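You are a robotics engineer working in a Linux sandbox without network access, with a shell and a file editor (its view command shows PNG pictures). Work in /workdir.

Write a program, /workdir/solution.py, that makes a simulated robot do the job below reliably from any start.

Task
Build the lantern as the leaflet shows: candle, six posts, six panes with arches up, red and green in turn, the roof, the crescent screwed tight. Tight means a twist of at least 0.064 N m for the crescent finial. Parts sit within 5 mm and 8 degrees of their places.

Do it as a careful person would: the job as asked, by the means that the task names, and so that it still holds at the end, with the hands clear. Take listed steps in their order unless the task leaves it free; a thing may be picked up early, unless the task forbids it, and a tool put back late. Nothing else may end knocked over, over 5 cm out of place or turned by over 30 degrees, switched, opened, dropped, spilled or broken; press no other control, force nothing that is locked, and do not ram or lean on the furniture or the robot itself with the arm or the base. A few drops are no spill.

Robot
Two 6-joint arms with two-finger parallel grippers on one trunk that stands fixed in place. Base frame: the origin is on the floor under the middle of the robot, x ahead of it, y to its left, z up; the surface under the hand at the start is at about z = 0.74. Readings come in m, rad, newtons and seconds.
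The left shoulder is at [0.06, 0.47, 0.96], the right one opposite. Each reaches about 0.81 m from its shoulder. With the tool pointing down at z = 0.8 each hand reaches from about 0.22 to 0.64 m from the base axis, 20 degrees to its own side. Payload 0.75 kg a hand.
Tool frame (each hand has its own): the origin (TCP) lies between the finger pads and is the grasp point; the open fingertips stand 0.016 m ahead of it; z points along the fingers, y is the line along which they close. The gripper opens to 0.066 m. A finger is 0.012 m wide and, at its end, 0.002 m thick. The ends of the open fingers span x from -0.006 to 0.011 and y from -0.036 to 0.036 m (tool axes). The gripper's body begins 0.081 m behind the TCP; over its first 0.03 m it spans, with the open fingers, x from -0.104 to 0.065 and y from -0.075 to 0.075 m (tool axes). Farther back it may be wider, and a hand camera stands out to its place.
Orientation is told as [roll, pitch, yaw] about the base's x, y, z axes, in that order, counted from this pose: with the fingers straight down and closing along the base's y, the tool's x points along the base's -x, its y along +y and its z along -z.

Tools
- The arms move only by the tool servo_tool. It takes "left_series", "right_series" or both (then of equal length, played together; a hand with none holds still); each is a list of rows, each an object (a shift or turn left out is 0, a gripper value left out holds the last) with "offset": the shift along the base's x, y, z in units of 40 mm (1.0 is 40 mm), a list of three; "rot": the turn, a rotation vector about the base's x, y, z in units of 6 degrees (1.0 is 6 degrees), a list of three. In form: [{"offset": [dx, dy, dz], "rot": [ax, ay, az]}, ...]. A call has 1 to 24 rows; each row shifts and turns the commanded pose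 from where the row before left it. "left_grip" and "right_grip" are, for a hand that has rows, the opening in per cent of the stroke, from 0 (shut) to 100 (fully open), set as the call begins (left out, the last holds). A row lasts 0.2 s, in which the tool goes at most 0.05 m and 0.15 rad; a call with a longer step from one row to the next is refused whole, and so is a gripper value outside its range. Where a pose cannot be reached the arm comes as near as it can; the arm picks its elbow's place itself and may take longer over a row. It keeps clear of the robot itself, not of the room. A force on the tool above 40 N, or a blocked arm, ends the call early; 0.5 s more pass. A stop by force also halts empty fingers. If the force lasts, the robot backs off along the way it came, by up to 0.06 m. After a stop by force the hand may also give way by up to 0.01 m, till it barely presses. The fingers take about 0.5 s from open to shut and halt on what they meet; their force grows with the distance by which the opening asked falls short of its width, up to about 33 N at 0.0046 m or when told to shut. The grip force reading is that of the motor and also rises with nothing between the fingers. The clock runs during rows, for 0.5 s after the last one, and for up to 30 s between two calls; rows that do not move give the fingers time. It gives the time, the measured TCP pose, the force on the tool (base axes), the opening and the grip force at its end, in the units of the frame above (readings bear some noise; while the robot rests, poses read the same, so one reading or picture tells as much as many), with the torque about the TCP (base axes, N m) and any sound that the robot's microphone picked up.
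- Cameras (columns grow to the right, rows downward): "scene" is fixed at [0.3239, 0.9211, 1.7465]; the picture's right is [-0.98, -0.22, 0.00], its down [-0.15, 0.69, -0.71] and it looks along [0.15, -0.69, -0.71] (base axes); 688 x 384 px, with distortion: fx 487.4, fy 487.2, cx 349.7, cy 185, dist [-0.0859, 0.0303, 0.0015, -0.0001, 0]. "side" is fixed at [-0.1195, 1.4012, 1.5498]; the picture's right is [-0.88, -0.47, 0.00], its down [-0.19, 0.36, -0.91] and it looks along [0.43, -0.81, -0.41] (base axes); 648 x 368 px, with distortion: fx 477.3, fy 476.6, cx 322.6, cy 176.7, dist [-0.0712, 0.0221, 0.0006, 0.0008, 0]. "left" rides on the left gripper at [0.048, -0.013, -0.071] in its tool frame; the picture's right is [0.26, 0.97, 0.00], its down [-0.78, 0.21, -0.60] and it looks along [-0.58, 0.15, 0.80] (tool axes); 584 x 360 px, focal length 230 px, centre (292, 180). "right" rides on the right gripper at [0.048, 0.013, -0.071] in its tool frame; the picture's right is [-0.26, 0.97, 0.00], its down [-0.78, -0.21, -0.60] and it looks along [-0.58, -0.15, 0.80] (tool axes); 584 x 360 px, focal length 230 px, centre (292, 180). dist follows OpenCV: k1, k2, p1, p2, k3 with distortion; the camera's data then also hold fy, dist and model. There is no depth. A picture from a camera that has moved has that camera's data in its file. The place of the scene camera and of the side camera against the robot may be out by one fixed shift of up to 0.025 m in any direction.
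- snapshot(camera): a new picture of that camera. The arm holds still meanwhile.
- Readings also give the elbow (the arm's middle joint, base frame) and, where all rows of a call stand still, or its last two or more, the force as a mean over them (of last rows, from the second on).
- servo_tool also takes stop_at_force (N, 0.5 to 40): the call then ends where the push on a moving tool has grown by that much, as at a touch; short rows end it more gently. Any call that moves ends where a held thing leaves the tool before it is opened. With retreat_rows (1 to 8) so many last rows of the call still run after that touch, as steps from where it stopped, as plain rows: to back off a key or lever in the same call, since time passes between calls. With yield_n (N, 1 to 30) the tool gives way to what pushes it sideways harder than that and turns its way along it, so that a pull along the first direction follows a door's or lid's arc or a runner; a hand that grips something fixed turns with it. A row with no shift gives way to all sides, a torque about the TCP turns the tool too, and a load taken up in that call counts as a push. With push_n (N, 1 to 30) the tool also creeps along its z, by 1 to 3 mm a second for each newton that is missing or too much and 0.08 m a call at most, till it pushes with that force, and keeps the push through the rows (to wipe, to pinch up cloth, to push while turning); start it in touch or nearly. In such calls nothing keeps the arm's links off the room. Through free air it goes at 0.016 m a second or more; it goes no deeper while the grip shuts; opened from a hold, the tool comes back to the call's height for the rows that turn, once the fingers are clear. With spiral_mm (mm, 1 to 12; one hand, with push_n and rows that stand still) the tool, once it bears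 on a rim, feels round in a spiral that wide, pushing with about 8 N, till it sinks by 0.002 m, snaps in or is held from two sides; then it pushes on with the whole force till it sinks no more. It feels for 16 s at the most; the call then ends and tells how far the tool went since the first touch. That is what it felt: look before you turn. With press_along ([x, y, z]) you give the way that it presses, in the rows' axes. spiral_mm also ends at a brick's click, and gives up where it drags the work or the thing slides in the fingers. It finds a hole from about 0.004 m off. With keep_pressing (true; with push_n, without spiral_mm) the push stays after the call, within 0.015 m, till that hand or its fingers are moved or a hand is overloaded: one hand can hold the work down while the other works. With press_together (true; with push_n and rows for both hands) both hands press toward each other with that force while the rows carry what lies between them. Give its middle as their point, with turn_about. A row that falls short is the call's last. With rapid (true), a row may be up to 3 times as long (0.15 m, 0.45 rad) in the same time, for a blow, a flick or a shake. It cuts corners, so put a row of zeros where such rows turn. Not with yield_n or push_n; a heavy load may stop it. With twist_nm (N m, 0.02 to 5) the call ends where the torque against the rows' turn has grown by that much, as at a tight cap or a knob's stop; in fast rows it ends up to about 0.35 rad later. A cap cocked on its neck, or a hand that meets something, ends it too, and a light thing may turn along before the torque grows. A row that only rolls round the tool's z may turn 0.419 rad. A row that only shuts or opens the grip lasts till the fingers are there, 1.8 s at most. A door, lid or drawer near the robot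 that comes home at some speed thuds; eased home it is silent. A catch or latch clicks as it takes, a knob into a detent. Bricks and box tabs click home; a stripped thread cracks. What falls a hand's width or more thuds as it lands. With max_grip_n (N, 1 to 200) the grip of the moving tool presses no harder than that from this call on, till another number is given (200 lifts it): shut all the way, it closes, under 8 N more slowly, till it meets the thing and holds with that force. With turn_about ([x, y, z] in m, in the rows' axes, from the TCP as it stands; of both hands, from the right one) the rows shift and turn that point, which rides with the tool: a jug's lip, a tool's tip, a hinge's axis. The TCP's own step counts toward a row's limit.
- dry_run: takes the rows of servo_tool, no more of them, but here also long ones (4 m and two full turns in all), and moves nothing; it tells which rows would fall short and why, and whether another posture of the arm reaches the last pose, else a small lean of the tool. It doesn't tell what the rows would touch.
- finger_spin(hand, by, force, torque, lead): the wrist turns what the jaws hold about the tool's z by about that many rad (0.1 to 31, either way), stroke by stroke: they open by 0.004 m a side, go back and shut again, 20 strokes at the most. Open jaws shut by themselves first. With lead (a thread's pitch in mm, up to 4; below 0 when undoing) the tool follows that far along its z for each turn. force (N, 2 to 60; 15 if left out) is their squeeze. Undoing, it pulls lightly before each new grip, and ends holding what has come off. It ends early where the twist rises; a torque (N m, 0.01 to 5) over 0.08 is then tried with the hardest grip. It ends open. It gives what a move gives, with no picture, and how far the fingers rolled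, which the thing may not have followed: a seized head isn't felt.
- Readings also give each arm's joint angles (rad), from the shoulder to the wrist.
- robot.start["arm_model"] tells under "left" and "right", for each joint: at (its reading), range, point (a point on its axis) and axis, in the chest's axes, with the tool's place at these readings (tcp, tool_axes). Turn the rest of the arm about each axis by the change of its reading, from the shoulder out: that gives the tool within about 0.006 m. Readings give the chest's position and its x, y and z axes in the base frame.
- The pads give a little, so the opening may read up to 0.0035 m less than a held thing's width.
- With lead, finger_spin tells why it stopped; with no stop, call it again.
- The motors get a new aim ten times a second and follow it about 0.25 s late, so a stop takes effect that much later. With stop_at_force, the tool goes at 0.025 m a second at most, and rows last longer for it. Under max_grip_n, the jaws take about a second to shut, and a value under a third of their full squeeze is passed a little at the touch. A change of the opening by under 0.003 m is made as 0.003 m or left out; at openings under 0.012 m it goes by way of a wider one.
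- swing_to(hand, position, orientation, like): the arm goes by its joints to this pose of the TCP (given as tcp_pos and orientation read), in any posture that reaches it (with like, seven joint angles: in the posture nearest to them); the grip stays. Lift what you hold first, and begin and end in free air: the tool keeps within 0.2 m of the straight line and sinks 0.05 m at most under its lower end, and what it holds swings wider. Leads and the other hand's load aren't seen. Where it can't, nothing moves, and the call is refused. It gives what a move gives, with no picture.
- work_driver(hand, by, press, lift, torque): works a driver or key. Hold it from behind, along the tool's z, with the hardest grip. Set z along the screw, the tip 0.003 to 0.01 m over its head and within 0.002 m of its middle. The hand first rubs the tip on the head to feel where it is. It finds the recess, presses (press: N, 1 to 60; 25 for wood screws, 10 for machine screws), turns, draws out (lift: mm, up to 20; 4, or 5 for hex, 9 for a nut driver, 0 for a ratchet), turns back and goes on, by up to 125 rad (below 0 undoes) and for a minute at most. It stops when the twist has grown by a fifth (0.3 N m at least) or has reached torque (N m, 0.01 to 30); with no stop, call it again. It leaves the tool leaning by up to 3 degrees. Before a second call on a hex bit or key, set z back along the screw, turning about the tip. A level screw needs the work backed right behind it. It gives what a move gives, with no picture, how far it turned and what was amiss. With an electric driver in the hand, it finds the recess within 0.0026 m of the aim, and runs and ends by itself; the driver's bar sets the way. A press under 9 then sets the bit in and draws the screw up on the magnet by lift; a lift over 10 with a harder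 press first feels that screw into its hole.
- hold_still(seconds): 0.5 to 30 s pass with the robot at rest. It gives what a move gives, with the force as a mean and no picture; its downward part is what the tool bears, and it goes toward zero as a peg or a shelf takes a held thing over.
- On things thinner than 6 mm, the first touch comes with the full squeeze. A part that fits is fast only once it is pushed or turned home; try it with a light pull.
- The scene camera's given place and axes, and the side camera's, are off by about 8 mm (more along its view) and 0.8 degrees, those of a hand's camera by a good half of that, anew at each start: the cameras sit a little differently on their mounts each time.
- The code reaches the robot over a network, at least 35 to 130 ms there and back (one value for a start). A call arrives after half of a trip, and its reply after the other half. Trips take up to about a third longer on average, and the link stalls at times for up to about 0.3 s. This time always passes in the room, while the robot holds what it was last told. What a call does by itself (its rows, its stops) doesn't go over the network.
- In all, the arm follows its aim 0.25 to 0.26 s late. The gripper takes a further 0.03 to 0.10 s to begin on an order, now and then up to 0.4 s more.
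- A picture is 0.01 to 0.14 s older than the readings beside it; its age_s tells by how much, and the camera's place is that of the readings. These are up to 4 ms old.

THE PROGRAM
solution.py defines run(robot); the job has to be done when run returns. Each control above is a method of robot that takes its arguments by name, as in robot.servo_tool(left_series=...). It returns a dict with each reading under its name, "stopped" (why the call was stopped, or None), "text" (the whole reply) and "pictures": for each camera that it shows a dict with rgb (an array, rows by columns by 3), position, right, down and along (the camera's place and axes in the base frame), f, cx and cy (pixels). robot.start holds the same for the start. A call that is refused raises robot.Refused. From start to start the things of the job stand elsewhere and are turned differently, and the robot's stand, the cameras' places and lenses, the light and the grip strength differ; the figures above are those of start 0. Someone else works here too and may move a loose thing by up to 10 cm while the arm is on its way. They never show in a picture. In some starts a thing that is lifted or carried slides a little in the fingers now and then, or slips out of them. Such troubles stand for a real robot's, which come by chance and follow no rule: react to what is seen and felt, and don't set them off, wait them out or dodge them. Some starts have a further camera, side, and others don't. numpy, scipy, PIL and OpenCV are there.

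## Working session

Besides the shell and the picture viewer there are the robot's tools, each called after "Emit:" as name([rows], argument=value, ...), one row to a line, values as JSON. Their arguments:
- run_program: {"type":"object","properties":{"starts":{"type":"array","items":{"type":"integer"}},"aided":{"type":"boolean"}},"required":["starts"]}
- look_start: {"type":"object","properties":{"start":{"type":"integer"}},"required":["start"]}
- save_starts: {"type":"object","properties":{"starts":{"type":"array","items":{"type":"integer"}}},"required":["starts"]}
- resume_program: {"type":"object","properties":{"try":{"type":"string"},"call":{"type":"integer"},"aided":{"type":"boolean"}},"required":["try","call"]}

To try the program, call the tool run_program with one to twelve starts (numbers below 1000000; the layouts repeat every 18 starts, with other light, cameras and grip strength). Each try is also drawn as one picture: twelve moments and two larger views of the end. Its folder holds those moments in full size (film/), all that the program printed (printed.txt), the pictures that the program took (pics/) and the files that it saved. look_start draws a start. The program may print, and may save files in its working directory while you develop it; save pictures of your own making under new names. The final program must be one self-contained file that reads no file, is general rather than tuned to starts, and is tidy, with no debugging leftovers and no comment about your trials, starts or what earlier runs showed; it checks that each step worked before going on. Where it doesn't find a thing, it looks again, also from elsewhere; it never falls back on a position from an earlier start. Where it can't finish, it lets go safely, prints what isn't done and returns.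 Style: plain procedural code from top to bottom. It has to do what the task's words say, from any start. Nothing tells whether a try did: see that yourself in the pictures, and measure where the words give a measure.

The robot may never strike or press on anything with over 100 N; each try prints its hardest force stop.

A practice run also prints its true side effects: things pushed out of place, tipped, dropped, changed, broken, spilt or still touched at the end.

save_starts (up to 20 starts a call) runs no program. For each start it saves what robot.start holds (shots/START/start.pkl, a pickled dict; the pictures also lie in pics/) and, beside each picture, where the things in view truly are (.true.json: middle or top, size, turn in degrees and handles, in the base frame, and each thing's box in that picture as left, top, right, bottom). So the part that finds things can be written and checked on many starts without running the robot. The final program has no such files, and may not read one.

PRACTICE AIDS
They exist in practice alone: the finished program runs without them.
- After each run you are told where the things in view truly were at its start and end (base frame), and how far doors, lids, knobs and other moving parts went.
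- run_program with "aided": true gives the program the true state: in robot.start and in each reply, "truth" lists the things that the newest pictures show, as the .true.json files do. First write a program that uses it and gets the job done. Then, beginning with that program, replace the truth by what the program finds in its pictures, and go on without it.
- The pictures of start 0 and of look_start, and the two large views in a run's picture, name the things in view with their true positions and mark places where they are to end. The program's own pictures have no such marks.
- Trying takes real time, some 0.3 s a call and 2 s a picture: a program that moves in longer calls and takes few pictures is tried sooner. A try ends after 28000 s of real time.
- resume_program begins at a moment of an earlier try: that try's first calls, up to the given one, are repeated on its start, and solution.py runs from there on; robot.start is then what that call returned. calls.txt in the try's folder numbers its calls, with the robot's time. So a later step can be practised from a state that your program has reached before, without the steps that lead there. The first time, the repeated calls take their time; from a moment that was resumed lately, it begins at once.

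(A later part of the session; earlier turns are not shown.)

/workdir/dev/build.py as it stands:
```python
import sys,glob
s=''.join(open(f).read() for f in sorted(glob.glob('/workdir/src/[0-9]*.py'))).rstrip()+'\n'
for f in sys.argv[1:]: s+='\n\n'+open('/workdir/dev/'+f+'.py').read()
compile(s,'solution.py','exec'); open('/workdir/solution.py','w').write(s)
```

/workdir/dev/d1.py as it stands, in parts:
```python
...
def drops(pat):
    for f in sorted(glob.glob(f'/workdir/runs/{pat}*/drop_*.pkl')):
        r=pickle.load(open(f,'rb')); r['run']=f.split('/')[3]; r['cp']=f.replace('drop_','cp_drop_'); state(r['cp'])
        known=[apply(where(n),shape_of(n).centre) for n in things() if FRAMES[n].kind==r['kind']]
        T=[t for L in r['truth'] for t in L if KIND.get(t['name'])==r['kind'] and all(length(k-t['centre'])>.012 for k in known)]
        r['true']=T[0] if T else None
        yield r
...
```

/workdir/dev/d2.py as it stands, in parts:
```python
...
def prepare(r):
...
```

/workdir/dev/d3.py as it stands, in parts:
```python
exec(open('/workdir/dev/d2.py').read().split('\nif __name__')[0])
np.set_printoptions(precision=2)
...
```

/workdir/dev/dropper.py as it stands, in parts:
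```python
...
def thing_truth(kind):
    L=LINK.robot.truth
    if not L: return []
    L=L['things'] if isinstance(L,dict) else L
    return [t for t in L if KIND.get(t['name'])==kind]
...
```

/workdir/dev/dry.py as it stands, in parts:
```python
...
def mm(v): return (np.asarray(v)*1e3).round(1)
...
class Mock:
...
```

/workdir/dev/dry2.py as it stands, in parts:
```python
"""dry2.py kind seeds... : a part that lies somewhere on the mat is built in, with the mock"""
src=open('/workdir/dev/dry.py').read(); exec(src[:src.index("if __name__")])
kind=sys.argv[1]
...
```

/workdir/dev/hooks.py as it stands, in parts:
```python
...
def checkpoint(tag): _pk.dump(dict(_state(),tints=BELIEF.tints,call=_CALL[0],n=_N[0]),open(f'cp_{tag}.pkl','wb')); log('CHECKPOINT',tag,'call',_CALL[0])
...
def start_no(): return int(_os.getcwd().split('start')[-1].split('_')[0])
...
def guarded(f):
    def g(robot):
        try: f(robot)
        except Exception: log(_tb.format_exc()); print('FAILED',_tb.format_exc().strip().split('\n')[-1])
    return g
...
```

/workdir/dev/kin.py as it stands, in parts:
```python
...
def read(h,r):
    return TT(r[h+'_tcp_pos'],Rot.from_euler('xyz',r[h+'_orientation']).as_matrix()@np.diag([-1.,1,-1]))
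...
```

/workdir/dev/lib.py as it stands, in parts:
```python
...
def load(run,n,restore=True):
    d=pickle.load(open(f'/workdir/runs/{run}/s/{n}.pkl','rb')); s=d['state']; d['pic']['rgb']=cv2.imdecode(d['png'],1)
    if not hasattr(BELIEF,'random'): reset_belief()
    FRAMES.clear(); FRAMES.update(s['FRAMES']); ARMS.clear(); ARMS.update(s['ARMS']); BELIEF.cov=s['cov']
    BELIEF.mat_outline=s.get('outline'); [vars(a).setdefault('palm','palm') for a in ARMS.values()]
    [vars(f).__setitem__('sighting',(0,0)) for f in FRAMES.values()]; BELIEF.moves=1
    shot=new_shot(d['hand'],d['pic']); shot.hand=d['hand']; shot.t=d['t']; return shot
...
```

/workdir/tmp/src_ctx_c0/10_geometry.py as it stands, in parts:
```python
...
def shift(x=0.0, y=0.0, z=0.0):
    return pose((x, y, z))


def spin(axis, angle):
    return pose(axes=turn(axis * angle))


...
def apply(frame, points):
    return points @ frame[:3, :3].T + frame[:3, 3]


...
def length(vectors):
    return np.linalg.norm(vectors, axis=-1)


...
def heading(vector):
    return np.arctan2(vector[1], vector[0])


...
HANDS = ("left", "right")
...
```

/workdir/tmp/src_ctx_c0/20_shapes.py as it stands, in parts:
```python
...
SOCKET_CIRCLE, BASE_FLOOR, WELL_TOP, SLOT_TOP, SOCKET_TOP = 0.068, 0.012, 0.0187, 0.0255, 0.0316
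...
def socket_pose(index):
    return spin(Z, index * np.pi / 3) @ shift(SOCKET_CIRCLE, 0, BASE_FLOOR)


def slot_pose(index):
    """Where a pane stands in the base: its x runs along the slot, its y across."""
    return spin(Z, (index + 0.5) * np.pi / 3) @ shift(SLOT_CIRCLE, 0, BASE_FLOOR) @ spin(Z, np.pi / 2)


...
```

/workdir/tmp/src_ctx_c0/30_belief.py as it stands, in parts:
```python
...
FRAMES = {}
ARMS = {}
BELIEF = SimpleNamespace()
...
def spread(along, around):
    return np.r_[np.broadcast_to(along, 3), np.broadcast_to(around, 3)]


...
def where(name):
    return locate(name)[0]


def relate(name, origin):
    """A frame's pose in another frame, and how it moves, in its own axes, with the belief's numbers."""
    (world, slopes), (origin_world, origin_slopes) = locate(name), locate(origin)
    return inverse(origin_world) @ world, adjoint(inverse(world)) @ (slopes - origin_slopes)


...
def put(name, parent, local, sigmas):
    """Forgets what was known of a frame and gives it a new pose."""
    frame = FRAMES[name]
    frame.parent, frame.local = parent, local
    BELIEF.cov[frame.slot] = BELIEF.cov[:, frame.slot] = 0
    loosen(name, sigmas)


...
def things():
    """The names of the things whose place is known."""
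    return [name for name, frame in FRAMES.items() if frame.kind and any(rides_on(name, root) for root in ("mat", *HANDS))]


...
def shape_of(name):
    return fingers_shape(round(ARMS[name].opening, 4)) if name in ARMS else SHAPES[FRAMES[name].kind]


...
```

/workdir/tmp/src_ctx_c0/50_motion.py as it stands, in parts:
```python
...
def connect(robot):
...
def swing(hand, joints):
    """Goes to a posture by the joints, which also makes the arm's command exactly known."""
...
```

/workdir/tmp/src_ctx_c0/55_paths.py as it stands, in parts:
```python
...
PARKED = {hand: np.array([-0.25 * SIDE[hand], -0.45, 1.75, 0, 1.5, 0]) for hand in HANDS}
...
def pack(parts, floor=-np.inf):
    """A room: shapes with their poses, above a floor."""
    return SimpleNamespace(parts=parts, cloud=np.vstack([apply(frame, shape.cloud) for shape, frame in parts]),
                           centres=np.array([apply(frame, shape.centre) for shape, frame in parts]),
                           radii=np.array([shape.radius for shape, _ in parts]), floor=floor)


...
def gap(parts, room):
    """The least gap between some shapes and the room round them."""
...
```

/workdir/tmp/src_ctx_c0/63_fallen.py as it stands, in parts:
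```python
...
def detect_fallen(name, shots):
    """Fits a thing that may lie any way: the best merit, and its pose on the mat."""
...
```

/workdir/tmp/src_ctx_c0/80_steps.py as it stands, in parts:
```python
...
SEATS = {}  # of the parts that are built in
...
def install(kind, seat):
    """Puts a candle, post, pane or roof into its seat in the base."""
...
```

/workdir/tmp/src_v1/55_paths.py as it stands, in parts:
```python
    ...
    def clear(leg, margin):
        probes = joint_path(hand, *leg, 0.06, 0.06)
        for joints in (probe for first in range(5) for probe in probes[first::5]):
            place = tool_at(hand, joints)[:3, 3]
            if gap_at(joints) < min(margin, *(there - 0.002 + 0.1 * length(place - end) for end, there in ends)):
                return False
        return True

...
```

```bash
cd /workdir; cat dev/d2.py; grep -n "^[A-Z_, ]* = " src/20_shapes.py | cut -c1-200; grep -h "DROP " runs/040*/log.txt | cut -c1-120 | head -50
```

```text
"""offline search for dropped things"""
exec(open('/workdir/dev/d1.py').read().split("if __name__")[0])
def prepare(r):
    run=r['run']; L=open(f'/workdir/runs/{run}/log.txt').read()
    import re
    last=int(re.findall(r'shot (\d+)',L[:L.index('detect roof')])[-1])
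    sv=[load(run,n) for n in range(3,last+1)]; load(run,last+1)
    sv=[lay_out(s) for s in sv]; learn_tints(sv); T=dict(BELIEF.tints)
    shots=[]
    for n,M in r['shots']: s=lay_out(load(run,n)); s.mat=M; shots.append(s)
    state(r['cp'])
    BELIEF.tints=T
    return shots
def crop(r,shot,im,n=210):
    u=project(shot,apply(shot.mat@inverse(where('mat')),np.array(r['true']['centre'])))
    return cv2.resize(cv2.getRectSubPix(im,(170,170),tuple(map(float,u))),(n,n))
def axis_error(r,place):
    t=r['true']; W=where('mat')@place; c=apply(W,SHAPES[r['kind']].centre)
    return round(1e3*length(c-t['centre'])),round(abs(np.degrees(np.arccos(abs(W[2,2])))-min(t['tilt'],180-t['tilt'])))
if __name__=='__main__':
    ims=[]; show=[int(a) for a in sys.argv[2:]]
    for i,r in enumerate(drops(sys.argv[1])):
        if show and i not in show: continue
        shots=prepare(r); shape=SHAPES[r['kind']]; t=time.time(); N=[]; note=lambda *a:N.append(a)
        m,P=detect_fallen(r['name'],shots); np.set_printoptions(precision=2)
        print(i,r['kind'],f'{time.time()-t:.1f}s',round(m,2),axis_error(r,P),N[0][2][:1],*N[-1][2:],flush=True)
        if show: ims.append(np.hstack([crop(r,s,wire(s,shape,s.mat@P,s.rgb.copy()),250) for s in shots]))
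    if ims: cv2.imwrite('/tmp/s.png',np.vstack(ims)[...,::-1])
5:POST_RADIUS, POST_LENGTH = 0.006, 0.115
6:PANE_WIDTH, PANE_THICKNESS, PANE_HEIGHT = 0.047, 0.003, 0.112
7:SOCKET_CIRCLE, BASE_FLOOR, WELL_TOP, SLOT_TOP, SOCKET_TOP = 0.068, 0.012, 0.0187, 0.0255, 0.0316
8:SLOT_CIRCLE = SOCKET_CIRCLE * np.cos(np.pi / 6)
9:RACK_FLOOR = 0.008
10:CANDLE_RADIUS, CANDLE_HEIGHT = 0.019, 0.0467
11:KNOB_RADIUS, KNOB_TOP, STUD_TOP = 0.0126, 0.078, 0.088
12:NUT_RADIUS, NUT_HEIGHT = 0.0132, 0.0118
15:CONTRAST = {"brass": (0.6, 0.4, -1.0), "white": (0.8, 0.4, -0.2), "wax": (0, 0, 0), "black": (-0.5, -0.5, -0.5),
17:DARKER = (-1.0, -1.0, -1.0)
211:POST_PLACES = [shift(x, y, RACK_FLOOR) for x in (-0.03, 0.03) for y in (-0.06, 0, 0.06)]
212:PANE_PLACES = [shift(x, y, RACK_FLOOR) @ spin(Z, np.pi / 2) for y in (-0.0425, 0.0425) for x in (-0.075, 0, 0.075)]
302:SHAPES = all_shapes()
[ 160.6 c87] DROP post 3 left [-85.86 146.71  39.52] [0.1  0.   0.99]
[ 216.3 c114] DROP pane 3 left [105.82  32.77  73.34] [-0.01 -0.01  1.  ]
[ 293.6 c147] DROP pane 2 right [ -4.6  -65.29 145.33] [-0.01 -0.    1.  ]
[ 362.2 c176] DROP roof left [119.43 111.5  127.9 ] [ 0.07 -0.1   0.99]
[  84.1 c40] DROP candle left [-74.03  80.94  37.69] [-0.04 -0.12  0.99]
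[ 153.4 c69] DROP post 3 left [ 31.87 120.73  65.03] [ 0.02 -0.21  0.98]
[ 216.1 c98] DROP pane 5 right [  85.46 -171.84   51.12] [-0.03  0.01  1.  ]
[ 269.6 c123] DROP pane 4 right [  26.35 -170.78   92.66] [-0.18  0.04  0.98]
[ 134.2 c79] DROP post 3 left [-27.06 221.15  29.14] [-0.   -0.01  1.  ]
[  81.9 c40] DROP candle left [-90.09  81.75  35.54] [0.08 0.04 1.  ]
[ 146.1 c71] DROP post 3 left [-59.56  63.27  59.98] [ 0.27 -0.03  0.96]
[ 205.2 c98] DROP pane 3 right [ -93.02 -117.66  111.01] [ 0.14 -0.05  0.99]
[ 293.4 c142] DROP pane 4 left [81.87  4.35 55.7 ] [-0.    0.01  1.  ]
[ 137.6 c84] DROP post 3 left [-94.47 162.49  39.03] [ 0. -0.  1.]
[ 189.1 c111] DROP pane 5 right [  27.45 -205.44   34.11] [-0.03  0.02  1.  ]
[  82.4 c38] DROP candle left [44.95 37.36 78.17] [ 0.4  -0.12  0.91]
[ 159.4 c81] DROP post 3 left [85.99 85.51 33.82] [0. 0. 1.]
[ 142.4 c81] DROP post 3 left [178.57  43.86  88.78] [-0.   -0.01  1.  ]
[ 220.6 c119] DROP pane 3 left [160.62  73.7   33.78] [-0. -0.  1.]
[  85.6 c40] DROP candle left [ 34.85 149.5   70.85] [ 0.01 -0.    1.  ]
[ 129.1 c87] DROP post 3 left [105.38 150.31 131.33] [ 0.   -0.01  1.  ]
[ 193.7 c117] DROP pane 3 left [  0.98 121.67  82.51] [ 0.11 -0.01  0.99]
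[ 258.0 c149] DROP pane 2 right [139.24  24.23  47.  ] [-0. -0.  1.]
[ 321.7 c179] DROP roof left [ 86.14 232.5   99.14] [0.16 0.04 0.99]
[  84.5 c40] DROP candle right [-122.26   30.4    32.47] [0.   0.12 0.99]
[ 159.2 c70] DROP post 3 left [-98.19  65.25  58.48] [ 0.32 -0.04  0.95]
[ 237.3 c105] DROP pane 5 right [-39.01  -4.31  47.65] [-0. -0.  1.]
[ 303.5 c136] DROP pane 2 right [  64.6  -122.94   96.12] [-0.01  0.02  1.  ]
[ 189.4 c109] DROP post 3 left [ 50.58 102.12  85.69] [ 0.   -0.01  1.  ]
[ 261.4 c140] DROP pane 3 left [ 23.19 -70.34  80.21] [0.01 0.01 1.  ]
[ 321.0 c169] DROP pane 2 right [ -30.54 -115.33  199.35] [-0.2   0.08  0.98]
[ 380.4 c197] DROP roof left [ 91.54 326.42  64.11] [0.01 0.   1.  ]
[  80.1 c38] DROP candle left [-61.48 111.57  53.07] [ 0.22 -0.01  0.98]
[ 143.7 c69] DROP post 3 left [48.26 62.8  52.65] [ 0.01 -0.02  1.  ]
[ 211.5 c98] DROP pane 1 right [  49.29 -107.7   165.12] [ 0.01 -0.    1.  ]
[ 272.3 c125] DROP pane 4 right [-12.31  20.13  92.24] [0.01 0.   1.  ]
```

```bash
cd /workdir; sed -n '/^def fingers_shape/,/^def /p;/^def pane_shape/,/^def /p;/^def palm_shape/,/^def /p;/^def rack_shape/,/^def /p' src/20_shapes.py; grep -n "^def " src/20_shapes.py; tail -25 src/20_shapes.py
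```

```text
def pane_shape(colour):
    """The pane's x runs along its width; both faces show two stars under an arch, in gold."""
    shape = new_shape(colour)
    x, y = PANE_WIDTH / 2, PANE_THICKNESS / 2
    add_block(shape, rectangle(-x, x, -y, y, 0), rectangle(-x, x, -y, y, PANE_HEIGHT))
    gold = np.array({"red": (0.0, 1.0, 0.0), "green": (1.0, 0.0, 0.0)}[colour])
    half = np.array([[16.55, 12.1, 0], [16.55, 72, 0], [15.3, 79.9, 0], [10.8, 86.6, 0], [3, 92.1, 0], [0, 98.6, 0]]) / 1000
    arch = np.vstack([half, half[-2::-1] * (-1, 1, 1)])
    frame = np.array([[19.6, 84, 0], [19.6, 108, 0], [-19.6, 108, 0], [-19.6, 84, 0]]) / 1000
    for face in (spin(X, np.pi / 2) @ shift(z=y), spin(Z, np.pi) @ spin(X, np.pi / 2) @ shift(z=y)):
        for outline, contrast in ((star(0.0108, 0.065), gold), (star(0.0061, 0.0336), gold), (arch, -gold)):
            add_outline(shape, apply(face, outline), contrast=contrast, normal=face[:3, 2])
        for start, end in zip(frame, frame[1:]):
            add_edge(shape, apply(face, start), apply(face, end), contrast=-gold, normal=face[:3, 2])
    return finish(shape)


def candle_shape():
def fingers_shape(opening):
    """Both fingers in the tool's frame."""
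    shape = new_shape("black")
    for side in (1, -1):
        root, tip, knuckle, carriage = (
            ((outline + Y * opening / 2) * (1, side, 1))[::side]
            for outline in (rectangle(-0.0248, 0.0215, 0.0058, 0.031, -0.05), rectangle(-0.0015, 0.0088, 0, 0.0002, 0.0159),
                            rectangle(-0.024, 0.03, 0.005, 0.033, -0.047), rectangle(-0.028, 0.038, 0.002, 0.036, -0.082)))
        add_solid(shape, root, tip)
        add_solid(shape, carriage, knuckle)
        add_edge(shape, tip[0], tip[1], 0.001)
        for start, end in zip(root, tip):
            if start[0] > 0 or abs(start[1]) < opening / 2 + 0.01:
                add_edge(shape, 0.6 * start + 0.4 * end, end, 0.002)
    return finish(shape)


def palm_shape():
def palm_shape():
    """The gripper behind its fingers: rail, camera, the housing opposite, and wrist."""
    shape = new_shape("black")
    add_box(shape, -0.034, 0.036, -0.076, 0.076, -0.12, -0.081)
    add_box(shape, 0.036, 0.068, -0.026, 0.026, -0.095, -0.066)
    add_box(shape, -0.118, -0.034, -0.028, 0.028, -0.15, -0.081)
    add_box(shape, -0.036, 0.036, -0.036, 0.036, -0.23, -0.12)
    return finish(shape)


def turning_palm_shape():
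20:def new_shape(colour):
24:def corners(radius, z, count=6, centre=(0, 0)):
29:def rectangle(x0, x1, y0, y1, z):
33:def add_points(shape, points, along, contrast=(0, 0, 0), normal=Z):
39:def add_edge(shape, start, end, spacing=0.005, **look):
44:def add_outline(shape, outline, spacing=0.005, **look):
49:def add_circle(shape, radius, z, count=20, centre=(0, 0), **look):
53:def add_solid(shape, lower, upper):
61:def add_block(shape, lower, upper, spacing=0.005):
70:def add_round(shape, radius, z0, z1, centre=(0, 0), top_radius=None, spacing=0.004):
80:def finish(shape):
99:def socket_pose(index):
103:def slot_pose(index):
108:def base_shape():
133:def post_shape():
141:def star(radius, height):
145:def pane_shape(colour):
162:def candle_shape():
172:def roof_shape():
189:def finial_shape():
215:def post_rack_shape():
224:def pane_rack_shape():
234:def add_box(shape, x0, x1, y0, y1, z0, z1):
239:def fingers_shape(opening):
256:def palm_shape():
266:def turning_palm_shape():
275:def limb_shape():
281:def stand_shape():
288:def leaflet_shape():
295:def all_shapes():

def stand_shape():
    """The beam that carries both arms."""
    shape = new_shape("black")
    add_box(shape, 0.05, 0.215, -0.62, 0.62, 0.78, 0.835)
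    return finish(shape)


def leaflet_shape():
    """The room kept free for the leaflet, behind the mat's far edge."""
    shape = new_shape("white")
    add_solid(shape, rectangle(0.04, 0.2, -0.4, 0.4, 0), rectangle(0.09, 0.2, -0.4, 0.4, 0.25))
    return finish(shape)


def all_shapes():
    return {"base": base_shape(), "post": post_shape(), "red pane": pane_shape("red"), "green pane": pane_shape("green"),
            "candle": candle_shape(), "roof": roof_shape(), "crescent": finial_shape(),
            "post rack": post_rack_shape(), "pane rack": pane_rack_shape(), "palm": palm_shape(),
            "turning palm": turning_palm_shape(), "limb": limb_shape(), "stand": stand_shape(), "leaflet": leaflet_shape()}


SHAPES = all_shapes()
```

```bash
cd /workdir; mkdir -p tmp/drops; cat > dev/d4.py <<'EOF'
"""caches the states with the found poses of the dropped things"""
exec(open('/workdir/dev/d2.py').read().split("if __name__=='__main__':\n    ims")[0])
note=lambda *a:0
for i,r in enumerate(drops('040')):
    if i%2!=int(sys.argv[1]): continue
    SEATS.clear(); shots=prepare(r); m,P=detect_fallen(r['name'],shots); kind=r['kind']
    put(r['name'],'mat',P@spin(Z,heading(P[2]) if kind in('post','candle') else 0),spread(.001,.01)); SEATS.pop(r['name'],0)
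    pickle.dump(dict(FRAMES=FRAMES,ARMS=ARMS,cov=BELIEF.cov,outline=BELIEF.mat_outline,SEATS=SEATS,name=r['name'],true=r['true'],run=r['run'],shots=r['shots']),open(f'tmp/drops/{i}.pkl','wb'))
EOF
(python3 dev/d4.py 0 & python3 dev/d4.py 1; wait); cat > dev/dry3.py <<'EOF'
"""the really dropped things are built in, with the mock"""
src=open('/workdir/dev/dry.py').read(); exec(src[:src.index("if __name__")])
for i in map(int,sys.argv[1:]):
    s=pickle.load(open(f'/workdir/tmp/drops/{i}.pkl','rb')); S=int(s['run'][-3:]); R=Mock(S%18); OUT.clear(); t=time.time(); SEATS.clear(); connect(R)
    FRAMES.clear(); FRAMES.update(s['FRAMES']); BELIEF.cov=s['cov']; BELIEF.mat_outline=s['outline']; SEATS.update(s['SEATS'])
    for h in HANDS: ARMS[h].offsets=s['ARMS'][h].offsets; swing(h,PARKED[h])
    name=s['name']; kind=FRAMES[name].kind; shape=shape_of(name); T=FRAMES[name].local
    for n in FRAMES:
        if FRAMES[n].kind and FRAMES[n].parent is None: FRAMES[n].local=shift(5,5,5)
    near=min((gap([(shape,T)],pack([(shape_of(n),relate(n,'mat')[0])])),n) for n in things() if n!=name)
    try:
        if kind=='roof': continue
        else: install(kind,socket_pose(i%6) if kind=='post' else slot_pose(i%6) if 'pane' in kind else shift(z=BASE_FLOOR))
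    except Trouble as e: OUT.append('FAILED '+str(e))
    print(i,kind,'at',mm(apply(T,shape.centre)),'tilt',s['true']['tilt'],'near',near[1],mm(near[0]),' '.join(OUT),flush=True)
EOF
(python3 dev/dry3.py $(seq 0 15) > /tmp/a.txt 2>&1 & python3 dev/dry3.py $(seq 16 30) > /tmp/b.txt 2>&1; wait); cat /tmp/a.txt /tmp/b.txt
```

```text
0 green pane at [  -5.8 -125.4   30.2] tilt 83 near pane rack 0.3 paR0.1 FAILED the hands cannot meet on the green pane
1 post at [-22.4 153.5   6.4] tilt 90 near post rack 17.2 poL0.0 > > e1.2
2 red pane at [129.9 112.5  20.7] tilt 110 near base 0.8 paL0.6 > e1.0
4 candle at [-49.4 127.3  18.7] tilt 90 near post rack 18.6 caR0.6 > e1.1
5 green pane at [  83.1 -170.5   63.7] tilt 96 near pane rack -0.7 paR0.2 > > > > FAILED the green pane is held in a way that does not reach its place
6 post at [49.6 73.2 33.3] tilt 90 near base 1.8 poL0.6 e1.1
7 red pane at [  82.7 -170.8   63. ] tilt 3 near pane rack -1.6 paR0.6 > e1.0
8 candle at [-133.3   53.6   19.4] tilt 90 near base 30.0 caL0.2 > e1.1
9 green pane at [82.   4.4 67.8] tilt 0 near base -0.6 paL0.8 e1.4
10 post at [-10.1 162.5   6.4] tilt 90 near post rack 0.5 poL0.0 > e1.3
11 red pane at [  -4.8 -217.2   31.1] tilt 90 near pane rack -0.2 paR0.8 > > e1.2
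12 post at [-96.1 163.2  66.4] tilt 0 near post rack -1.2 poL0.8 e1.1
13 candle at [31.2 31.1 33.1] tilt 0 near base 3.9 caL0.8 e1.1
14 post at [176.9  41.9  68.9] tilt 0 near base -0.8 poL0.8 e1.4
15 green pane at [139.6  24.4  68.3] tilt 0 near base -0.3 paR0.8 > e1.4
16 post at [182.2 208.3   3.1] tilt 99 near base 25.2 poL0.3 e1.4 FAILED no free path for the left arm
17 red pane at [-14.4  44.7   1.5] tilt 90 near base 2.2 paL0.3 > e0.8
19 candle at [-119.3  -22.4   19. ] tilt 90 near base 30.0 caR0.8 e1.1
20 green pane at [  94.5 -203.1    1.6] tilt 90 near pane rack 2.2 paR0.3 > e0.9
21 post at [-39.9 140.3   6.4] tilt 90 near post rack 2.8 poL0.0 > e1.3
22 red pane at [-38.9  -4.2  67.3] tilt 0 near base -0.8 paL0.6 e1.1
23 green pane at [-48.1  -1.4   1.5] tilt 90 near crescent 3.7 paL0.3 > e1.1
24 post at [ 50.  101.4  57.4] tilt 0 near base 12.6 poR1.0 e1.1
25 red pane at [ 22.2 -69.4  56. ] tilt 0 near base 5.0 paL0.8 e1.2
27 candle at [-116.2  114.6   19.2] tilt 90 near base 30.0 caL0.2 > e1.0
28 green pane at [-10.7  20.5  55.5] tilt 1 near base 5.2 paR0.6 e1.1
29 post at [47.9 61.  70. ] tilt 0 near base -0.1 poR0.8 e1.0
30 red pane at [ 44.5 -25.3  30.7] tilt 100 near base 0.6 paR0.3 > e1.1
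```

```bash
cd /workdir; cat > dev/e20.py <<'EOF'
_PLAN={}
_install=install
def install(kind,seat):
    key=(kind[-4:],sum(FRAMES[n].kind[-4:]==kind[-4:] for n in SEATS))
    if key in _PLAN: ARMED[kind]=_PLAN.pop(key)
    _install(kind,seat); ARMED.pop(kind,0)
_start_thread=start_thread
def start_thread():
    if 'crescent' in _PLAN: ARMED['crescent']=_PLAN.pop('crescent')
    _start_thread(); ARMED.pop('crescent',0)
_search_part=search_part
def search_part(name):
    checkpoint(f'search{_N[0]}')
    try: _search_part(name)
    finally:
        L=thing_truth(FRAMES[name].kind); c=apply(where(name),shape_of(name).centre)
        if L: t=min(L,key=lambda t:length(c-t['centre'])); log('TRUE',name,mm(t['centre']),t['tilt'])
_attempt=attempt
def attempt(step,*a):
    try: return _attempt(step,*a)
    except Exception: checkpoint('failed'); raise
_run=run
def run(robot):
    s=start_no(); rows=lambda:int(_RNG.integers(7,16))
    _PLAN['post',int(_RNG.integers(6))]=rows(); _PLAN['pane',int(_RNG.integers(6))]=rows()
    _PLAN[[('ndle',0),'crescent',('roof',0),'crescent'][s%4]]=rows()
    print(_PLAN); _run(_Rb(robot))
run=guarded(run)
EOF
python3 dev/build.py hooks dropper e20
```

```text
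(no output)
```

Emit:
run_program(starts=[229,230,231,232,233,234,235,236], aided=true)

```text
start 229: the program ran to its end; ended at 1514 s after 1089 calls; force stops 0; side effects: none; picture: runs/042_start229/film.png
truly, at the start (base frame, m): lantern base middle [0.528, 0.03, 0.768], turned -91.0 degrees; battery candle middle [0.331, 0.082, 0.785], turned 68.0 degrees; brass post middle [0.36, 0.324, 0.817], turned -91.0 degrees; red pane middle [0.382, -0.164, 0.816], turned -91.0 degrees; brass post middle [0.359, 0.264, 0.817], turned -91.0 degrees; green pane middle [0.457, -0.166, 0.816], turned -91.0 degrees; brass post middle [0.358, 0.204, 0.817], turned -91.0 degrees; red pane middle [0.532, -0.168, 0.816], turned -91.0 degrees; brass post middle [0.42, 0.322, 0.817], turned -91.0 degrees; green pane middle [0.38, -0.249, 0.816], turned -91.0 degrees; brass post middle [0.419, 0.262, 0.817], turned -91.0 degrees; red pane middle [0.455, -0.251, 0.816], turned -91.0 degrees; brass post middle [0.418, 0.203, 0.817], turned -91.0 degrees; green pane middle [0.53, -0.253, 0.816], turned -91.0 degrees; lantern roof middle [0.588, 0.246, 0.796], turned -96.0 degrees; crescent finial middle [0.386, -0.092, 0.761], turned 161.0 degrees
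truly, at the end (base frame, m): lantern base middle [0.377, 0.061, 0.768], turned -74.0 degrees; battery candle middle [0.377, 0.061, 0.798], turned -172.0 degrees; brass post middle [0.31, 0.078, 0.821], turned -105.0 degrees; red pane middle [0.362, 0.004, 0.82], turned -14.0 degrees; brass post middle [0.329, 0.012, 0.821], turned -137.0 degrees; green pane middle [0.419, 0.02, 0.82], turned -134.0 degrees; brass post middle [0.443, 0.044, 0.821], turned -129.0 degrees; red pane middle [0.335, 0.102, 0.82], turned -134.0 degrees; brass post middle [0.358, 0.127, 0.821], turned 12.0 degrees; green pane middle [0.322, 0.046, 0.82], turned -74.0 degrees; brass post middle [0.424, 0.11, 0.821], turned -102.0 degrees; red pane middle [0.433, 0.077, 0.82], turned -74.0 degrees; brass post middle [0.395, -0.005, 0.821], turned -68.0 degrees; green pane middle [0.392, 0.118, 0.82], turned -14.0 degrees; lantern roof middle [0.376, 0.061, 0.911], turned -134.0 degrees; crescent finial middle [0.376, 0.061, 0.972], turned 153.0 degrees
{('post', 5): 11, ('pane', 5): 10, 'crescent': 7}
The lantern is built.

start 230: the program ran to its end; ended at 1783 s after 1265 calls; force stops 0; side effects: none; picture: runs/042_start230/film.png
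truly, at the start (base frame, m): lantern base middle [0.497, 0.014, 0.768], turned -1.0 degrees; battery candle middle [0.367, 0.134, 0.785], turned 157.0 degrees; brass post middle [0.359, 0.339, 0.817], turned -91.0 degrees; red pane middle [0.381, -0.149, 0.816], turned -91.0 degrees; brass post middle [0.358, 0.279, 0.817], turned -91.0 degrees; green pane middle [0.456, -0.151, 0.816], turned -91.0 degrees; brass post middle [0.357, 0.219, 0.817], turned -91.0 degrees; red pane middle [0.531, -0.153, 0.816], turned -91.0 degrees; brass post middle [0.419, 0.337, 0.817], turned -91.0 degrees; green pane middle [0.379, -0.234, 0.816], turned -91.0 degrees; brass post middle [0.418, 0.277, 0.817], turned -91.0 degrees; red pane middle [0.454, -0.236, 0.816], turned -91.0 degrees; brass post middle [0.417, 0.217, 0.817], turned -91.0 degrees; green pane middle [0.529, -0.238, 0.816], turned -91.0 degrees; lantern roof middle [0.563, 0.284, 0.796], turned -91.0 degrees; crescent finial middle [0.371, -0.012, 0.779], turned -91.0 degrees
truly, at the end (base frame, m): lantern base middle [0.385, 0.088, 0.768], turned -4.0 degrees; battery candle middle [0.386, 0.088, 0.797], turned 34.0 degrees; brass post middle [0.355, 0.149, 0.821], turned -96.0 degrees; red pane middle [0.337, 0.121, 0.82], turned -124.0 degrees; brass post middle [0.423, 0.145, 0.822], turned -95.0 degrees; green pane middle [0.435, 0.056, 0.82], turned -124.0 degrees; brass post middle [0.452, 0.084, 0.822], turned -90.0 degrees; red pane middle [0.381, 0.029, 0.82], turned 176.0 degrees; brass post middle [0.318, 0.092, 0.821], turned -127.0 degrees; green pane middle [0.332, 0.062, 0.82], turned 116.0 degrees; brass post middle [0.348, 0.031, 0.821], turned -126.0 degrees; red pane middle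 [0.436, 0.113, 0.82], turned -64.0 degrees; brass post middle [0.415, 0.027, 0.822], turned -99.0 degrees; green pane middle [0.389, 0.147, 0.82], turned -4.0 degrees; lantern roof middle [0.383, 0.088, 0.911], turned -124.0 degrees; crescent finial middle [0.383, 0.088, 0.972], turned -25.0 degrees
{('post', 0): 12, ('pane', 3): 14, ('roof', 0): 8}
The lantern is built.

start 231: the program ran to its end; ended at 2987 s after 1266 calls; force stops 0; side effects: lantern pane3 on the floor; picture: runs/042_start231/film.png
truly, at the start (base frame, m): lantern base middle [0.506, 0.007, 0.768], turned -22.0 degrees; battery candle middle [0.341, 0.101, 0.785], turned 35.0 degrees; brass post middle [0.342, 0.307, 0.817], turned -90.0 degrees; red pane middle [0.373, -0.18, 0.816], turned -90.0 degrees; brass post middle [0.342, 0.247, 0.817], turned -90.0 degrees; green pane middle [0.448, -0.181, 0.816], turned -90.0 degrees; brass post middle [0.341, 0.187, 0.817], turned -90.0 degrees; red pane middle [0.523, -0.181, 0.816], turned -90.0 degrees; brass post middle [0.402, 0.307, 0.817], turned -90.0 degrees; green pane middle [0.373, -0.265, 0.816], turned -90.0 degrees; brass post middle [0.402, 0.247, 0.817], turned -90.0 degrees; red pane middle [0.448, -0.266, 0.816], turned -90.0 degrees; brass post middle [0.401, 0.187, 0.817], turned -90.0 degrees; green pane middle [0.523, -0.266, 0.816], turned -90.0 degrees; lantern roof middle [0.569, 0.255, 0.796], turned -132.0 degrees; crescent finial middle [0.347, -0.097, 0.761], turned 144.0 degrees
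truly, at the end (base frame, m): lantern base middle [0.364, 0.046, 0.768], turned -12.0 degrees; battery candle middle [0.364, 0.046, 0.797], turned -38.0 degrees; brass post middle [0.297, 0.06, 0.821], turned -130.0 degrees; red pane middle [0.322, 0.084, 0.82], turned -132.0 degrees; brass post middle [0.319, -0.005, 0.821], turned -131.0 degrees; green pane middle [0.409, 0.005, 0.82], turned -132.0 degrees; brass post middle [0.431, 0.032, 0.821], turned -132.0 degrees; red pane middle [0.352, -0.012, 0.82], turned 168.0 degrees; brass post middle [0.343, 0.11, 0.821], turned -101.0 degrees; green pane middle [0.279, -0.02, 0.001], turned -31.0 degrees; brass post middle [0.409, 0.097, 0.821], turned -102.0 degrees; red pane middle [0.42, 0.065, 0.82], turned -71.0 degrees; brass post middle [0.386, -0.019, 0.821], turned -132.0 degrees; green pane middle [0.375, 0.104, 0.82], turned -12.0 degrees; lantern roof middle [0.568, 0.256, 0.796], turned -132.0 degrees; crescent finial middle [0.347, -0.097, 0.761], turned 144.0 degrees
{('post', 3): 8, ('pane', 5): 8, 'crescent': 11}
The lantern is not finished: the green pane is nowhere to be seen. Not built in: roof, crescent, pane 0.

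start 232: the program ran to its end; ended at 457 s after 307 calls; force stops 1, the hardest at 40 N; side effects: lantern candle is still touched; lantern base is still touched; picture: runs/042_start232/film.png
truly, at the start (base frame, m): lantern base middle [0.504, -0.021, 0.768], turned -146.0 degrees; battery candle middle [0.332, 0.062, 0.785], turned 95.0 degrees; brass post middle [0.289, 0.286, 0.817], turned -89.0 degrees; red pane middle [0.333, -0.201, 0.816], turned -89.0 degrees; brass post middle [0.29, 0.226, 0.817], turned -89.0 degrees; green pane middle [0.408, -0.199, 0.816], turned -89.0 degrees; brass post middle [0.291, 0.166, 0.817], turned -89.0 degrees; red pane middle [0.482, -0.198, 0.816], turned -89.0 degrees; brass post middle [0.349, 0.287, 0.817], turned -89.0 degrees; green pane middle [0.334, -0.286, 0.816], turned -89.0 degrees; brass post middle [0.35, 0.227, 0.817], turned -89.0 degrees; red pane middle [0.409, -0.284, 0.816], turned -89.0 degrees; brass post middle [0.351, 0.167, 0.817], turned -89.0 degrees; green pane middle [0.484, -0.282, 0.816], turned -89.0 degrees; lantern roof middle [0.511, 0.277, 0.796], turned -151.0 degrees; crescent finial middle [0.542, -0.18, 0.761], turned -3.0 degrees
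truly, at the end (base frame, m): lantern base middle [0.503, -0.021, 0.768], turned -146.0 degrees; battery candle middle [0.496, -0.021, 0.799], turned 2.0 degrees; brass post middle [0.288, 0.286, 0.817], turned -89.0 degrees; red pane middle [0.328, -0.2, 0.816], turned -88.0 degrees; brass post middle [0.29, 0.226, 0.817], turned -89.0 degrees; green pane middle [0.376, -0.197, 0.822], turned -88.0 degrees; brass post middle [0.291, 0.166, 0.817], turned -89.0 degrees; red pane middle [0.477, -0.195, 0.816], turned -88.0 degrees; brass post middle [0.348, 0.287, 0.817], turned -89.0 degrees; brass post middle [0.35, 0.227, 0.817], turned -89.0 degrees; red pane middle [0.405, -0.282, 0.816], turned -88.0 degrees; brass post middle [0.351, 0.167, 0.817], turned -89.0 degrees; green pane middle [0.48, -0.28, 0.816], turned -88.0 degrees; lantern roof middle [0.511, 0.277, 0.796], turned -152.0 degrees; crescent finial middle [0.541, -0.181, 0.761], turned -3.0 degrees; blue prep board middle [0.424, -0.001, 0.746], turned -89.0 degrees
{('post', 3): 12, ('pane', 4): 14, ('ndle', 0): 12}
The lantern is not finished: no free path for the right arm. Not built in: roof, candle, crescent, post 0, pane 0, post 1, pane 1, post 2, pane 2, post 3, pane 3, post 4, pane 4, post 5, pane 5.

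start 233: the program ran to its end; ended at 1444 s after 1046 calls; force stops 0; side effects: none; picture: runs/042_start233/film.png
truly, at the start (base frame, m): lantern base middle [0.589, 0.039, 0.768], turned -93.0 degrees; battery candle middle [0.365, 0.075, 0.785], turned -57.0 degrees; brass post middle [0.407, 0.321, 0.817], turned -92.0 degrees; red pane middle [0.424, -0.167, 0.816], turned -92.0 degrees; brass post middle [0.405, 0.261, 0.817], turned -92.0 degrees; green pane middle [0.499, -0.169, 0.816], turned -92.0 degrees; brass post middle [0.403, 0.201, 0.817], turned -92.0 degrees; red pane middle [0.574, -0.172, 0.816], turned -92.0 degrees; brass post middle [0.467, 0.319, 0.817], turned -92.0 degrees; green pane middle [0.421, -0.252, 0.816], turned -92.0 degrees; brass post middle [0.465, 0.259, 0.817], turned -92.0 degrees; red pane middle [0.496, -0.254, 0.816], turned -92.0 degrees; brass post middle [0.463, 0.199, 0.817], turned -92.0 degrees; green pane middle [0.571, -0.257, 0.816], turned -92.0 degrees; lantern roof middle [0.629, 0.341, 0.796], turned 2.0 degrees; crescent finial middle [0.479, -0.098, 0.761], turned 153.0 degrees
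truly, at the end (base frame, m): lantern base middle [0.418, 0.078, 0.768], turned -114.0 degrees; battery candle middle [0.418, 0.078, 0.797], turned -170.0 degrees; brass post middle [0.351, 0.071, 0.822], turned -112.0 degrees; red pane middle [0.365, 0.103, 0.82], turned -114.0 degrees; brass post middle [0.39, 0.016, 0.821], turned -114.0 degrees; green pane middle [0.472, 0.054, 0.82], turned 66.0 degrees; brass post middle [0.486, 0.085, 0.821], turned -144.0 degrees; red pane middle [0.425, 0.019, 0.82], turned -174.0 degrees; brass post middle [0.379, 0.133, 0.821], turned -113.0 degrees; green pane middle [0.413, 0.136, 0.82], turned 6.0 degrees; brass post middle [0.446, 0.14, 0.821], turned -113.0 degrees; red pane middle [0.465, 0.113, 0.82], turned -54.0 degrees; brass post middle [0.458, 0.023, 0.821], turned -122.0 degrees; green pane middle [0.371, 0.043, 0.82], turned -54.0 degrees; lantern roof middle [0.418, 0.079, 0.911], turned -54.0 degrees; crescent finial middle [0.371, -0.12, 0.779], turned 106.0 degrees
{('post', 0): 7, ('pane', 3): 7, 'crescent': 14}
The lantern is not finished: no grip on the crescent is within reach. Not built in: crescent.

start 234: the program ran to its end; ended at 736 s after 515 calls; force stops 0; side effects: none; picture: runs/042_start234/film.png
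truly, at the start (base frame, m): lantern base middle [0.56, 0.064, 0.768], turned -80.0 degrees; battery candle middle [0.387, 0.159, 0.785], turned -122.0 degrees; brass post middle [0.406, 0.338, 0.817], turned -91.0 degrees; red pane middle [0.435, -0.15, 0.816], turned -91.0 degrees; brass post middle [0.405, 0.278, 0.817], turned -91.0 degrees; green pane middle [0.51, -0.15, 0.816], turned -91.0 degrees; brass post middle [0.405, 0.218, 0.817], turned -91.0 degrees; red pane middle [0.585, -0.151, 0.816], turned -91.0 degrees; brass post middle [0.466, 0.338, 0.817], turned -91.0 degrees; green pane middle [0.434, -0.235, 0.816], turned -91.0 degrees; brass post middle [0.465, 0.278, 0.817], turned -91.0 degrees; red pane middle [0.509, -0.235, 0.816], turned -91.0 degrees; brass post middle [0.465, 0.218, 0.817], turned -91.0 degrees; green pane middle [0.584, -0.236, 0.816], turned -91.0 degrees; lantern roof middle [0.611, 0.302, 0.796], turned 69.0 degrees; crescent finial middle [0.411, -0.042, 0.761], turned -140.0 degrees
truly, at the end (base frame, m): lantern base middle [0.429, 0.085, 0.768], turned -67.0 degrees; battery candle middle [0.429, 0.085, 0.797], turned 157.0 degrees; brass post middle [0.361, 0.093, 0.821], turned -145.0 degrees; red pane middle [0.436, -0.15, 0.816], turned -91.0 degrees; brass post middle [0.388, 0.031, 0.821], turned -96.0 degrees; green pane middle [0.511, -0.15, 0.816], turned -91.0 degrees; brass post middle [0.496, 0.077, 0.821], turned -127.0 degrees; red pane middle [0.468, -0.024, 0.76], turned -97.0 degrees; brass post middle [0.402, 0.147, 0.821], turned -96.0 degrees; green pane middle [0.435, -0.235, 0.816], turned -91.0 degrees; brass post middle [0.469, 0.139, 0.821], turned -95.0 degrees; red pane middle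 [0.483, 0.108, 0.82], turned -66.0 degrees; brass post middle [0.455, 0.022, 0.821], turned -126.0 degrees; green pane middle [0.436, 0.146, 0.82], turned -7.0 degrees; lantern roof middle [0.61, 0.302, 0.796], turned 69.0 degrees; crescent finial middle [0.411, -0.042, 0.761], turned -140.0 degrees
{('post', 4): 11, ('pane', 2): 9, ('roof', 0): 7}
The lantern is not finished: no grip on the red pane is within reach. Not built in: roof, crescent, pane 0, pane 3, pane 4, pane 5.

start 235: the program ran to its end; ended at 700 s after 426 calls; force stops 0; side effects: lantern pane0 is still touched; picture: runs/042_start235/film.png
truly, at the start (base frame, m): lantern base middle [0.533, 0.114, 0.768], turned -93.0 degrees; battery candle middle [0.349, 0.17, 0.785], turned -36.0 degrees; brass post middle [0.371, 0.412, 0.817], turned -93.0 degrees; red pane middle [0.382, -0.077, 0.816], turned -93.0 degrees; brass post middle [0.368, 0.352, 0.817], turned -93.0 degrees; green pane middle [0.457, -0.08, 0.816], turned -93.0 degrees; brass post middle [0.365, 0.292, 0.817], turned -93.0 degrees; red pane middle [0.532, -0.083, 0.816], turned -93.0 degrees; brass post middle [0.431, 0.409, 0.817], turned -93.0 degrees; green pane middle [0.379, -0.162, 0.816], turned -93.0 degrees; brass post middle [0.428, 0.349, 0.817], turned -93.0 degrees; red pane middle [0.454, -0.165, 0.816], turned -93.0 degrees; brass post middle [0.425, 0.289, 0.817], turned -93.0 degrees; green pane middle [0.529, -0.168, 0.816], turned -93.0 degrees; lantern roof middle [0.568, 0.461, 0.796], turned -20.0 degrees; crescent finial middle [0.585, -0.048, 0.761], turned -117.0 degrees
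truly, at the end (base frame, m): lantern base middle [0.401, 0.109, 0.768], turned -92.0 degrees; battery candle middle [0.402, 0.109, 0.797], turned 51.0 degrees; brass post middle [0.344, 0.145, 0.821], turned -151.0 degrees; red pane middle [0.368, 0.169, 0.817], turned -141.0 degrees; brass post middle [0.341, 0.077, 0.821], turned -122.0 degrees; green pane middle [0.457, -0.08, 0.816], turned -93.0 degrees; brass post middle [0.399, 0.041, 0.821], turned -121.0 degrees; red pane middle [0.532, -0.083, 0.816], turned -93.0 degrees; brass post middle [0.405, 0.177, 0.821], turned -123.0 degrees; green pane middle [0.379, -0.162, 0.816], turned -93.0 degrees; brass post middle [0.462, 0.14, 0.821], turned -91.0 degrees; red pane middle [0.454, -0.165, 0.816], turned -93.0 degrees; brass post middle [0.459, 0.072, 0.821], turned -91.0 degrees; green pane middle [0.528, -0.168, 0.816], turned -93.0 degrees; lantern roof middle [0.568, 0.461, 0.796], turned -20.0 degrees; crescent finial middle [0.584, -0.048, 0.761], turned -117.0 degrees
{('post', 2): 13, ('pane', 0): 15, 'crescent': 8}
The lantern is not finished: no free path for the left arm. Not built in: roof, crescent, pane 0, pane 1, pane 2, pane 3, pane 4, pane 5.

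start 236: the program ran to its end; ended at 751 s after 491 calls; force stops 0; side effects: none; picture: runs/042_start236/film.png
truly, at the start (base frame, m): lantern base middle [0.546, 0.086, 0.768], turned -87.0 degrees; battery candle middle [0.328, 0.202, 0.785], turned 64.0 degrees; brass post middle [0.311, 0.401, 0.817], turned -92.0 degrees; red pane middle [0.326, -0.087, 0.816], turned -92.0 degrees; brass post middle [0.309, 0.341, 0.817], turned -92.0 degrees; green pane middle [0.401, -0.09, 0.816], turned -92.0 degrees; brass post middle [0.306, 0.281, 0.817], turned -92.0 degrees; red pane middle [0.476, -0.093, 0.816], turned -92.0 degrees; brass post middle [0.371, 0.399, 0.817], turned -92.0 degrees; green pane middle [0.323, -0.172, 0.816], turned -92.0 degrees; brass post middle [0.369, 0.339, 0.817], turned -92.0 degrees; red pane middle [0.397, -0.175, 0.816], turned -92.0 degrees; brass post middle [0.366, 0.279, 0.817], turned -92.0 degrees; green pane middle [0.472, -0.178, 0.816], turned -92.0 degrees; lantern roof middle [0.505, 0.394, 0.796], turned 70.0 degrees; crescent finial middle [0.577, -0.133, 0.761], turned -154.0 degrees
truly, at the end (base frame, m): lantern base middle [0.343, 0.054, 0.768], turned -78.0 degrees; battery candle middle [0.343, 0.053, 0.797], turned -174.0 degrees; brass post middle [0.328, 0.12, 0.821], turned -138.0 degrees; red pane middle [0.399, 0.066, 0.82], turned -78.0 degrees; brass post middle [0.393, 0.099, 0.821], turned -106.0 degrees; green pane middle [0.402, -0.09, 0.816], turned -93.0 degrees; brass post middle [0.407, 0.032, 0.821], turned -107.0 degrees; red pane middle [0.477, -0.093, 0.816], turned -93.0 degrees; brass post middle [0.278, 0.075, 0.821], turned -116.0 degrees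; green pane middle [0.323, -0.171, 0.816], turned -93.0 degrees; brass post middle [0.292, 0.008, 0.821], turned -106.0 degrees; red pane middle [0.398, -0.174, 0.816], turned -93.0 degrees; brass post middle [0.357, -0.013, 0.821], turned -107.0 degrees; green pane middle [0.439, -0.011, 0.76], turned -71.0 degrees; lantern roof middle [0.48, 0.345, 0.796], turned 68.0 degrees; crescent finial middle [0.576, -0.133, 0.761], turned -154.0 degrees
{('post', 4): 11, ('pane', 1): 15, ('ndle', 0): 12}
The lantern is not finished: no grip on the green pane is within reach. Not built in: roof, crescent, pane 0, pane 1, pane 2, pane 4, pane 5.
```

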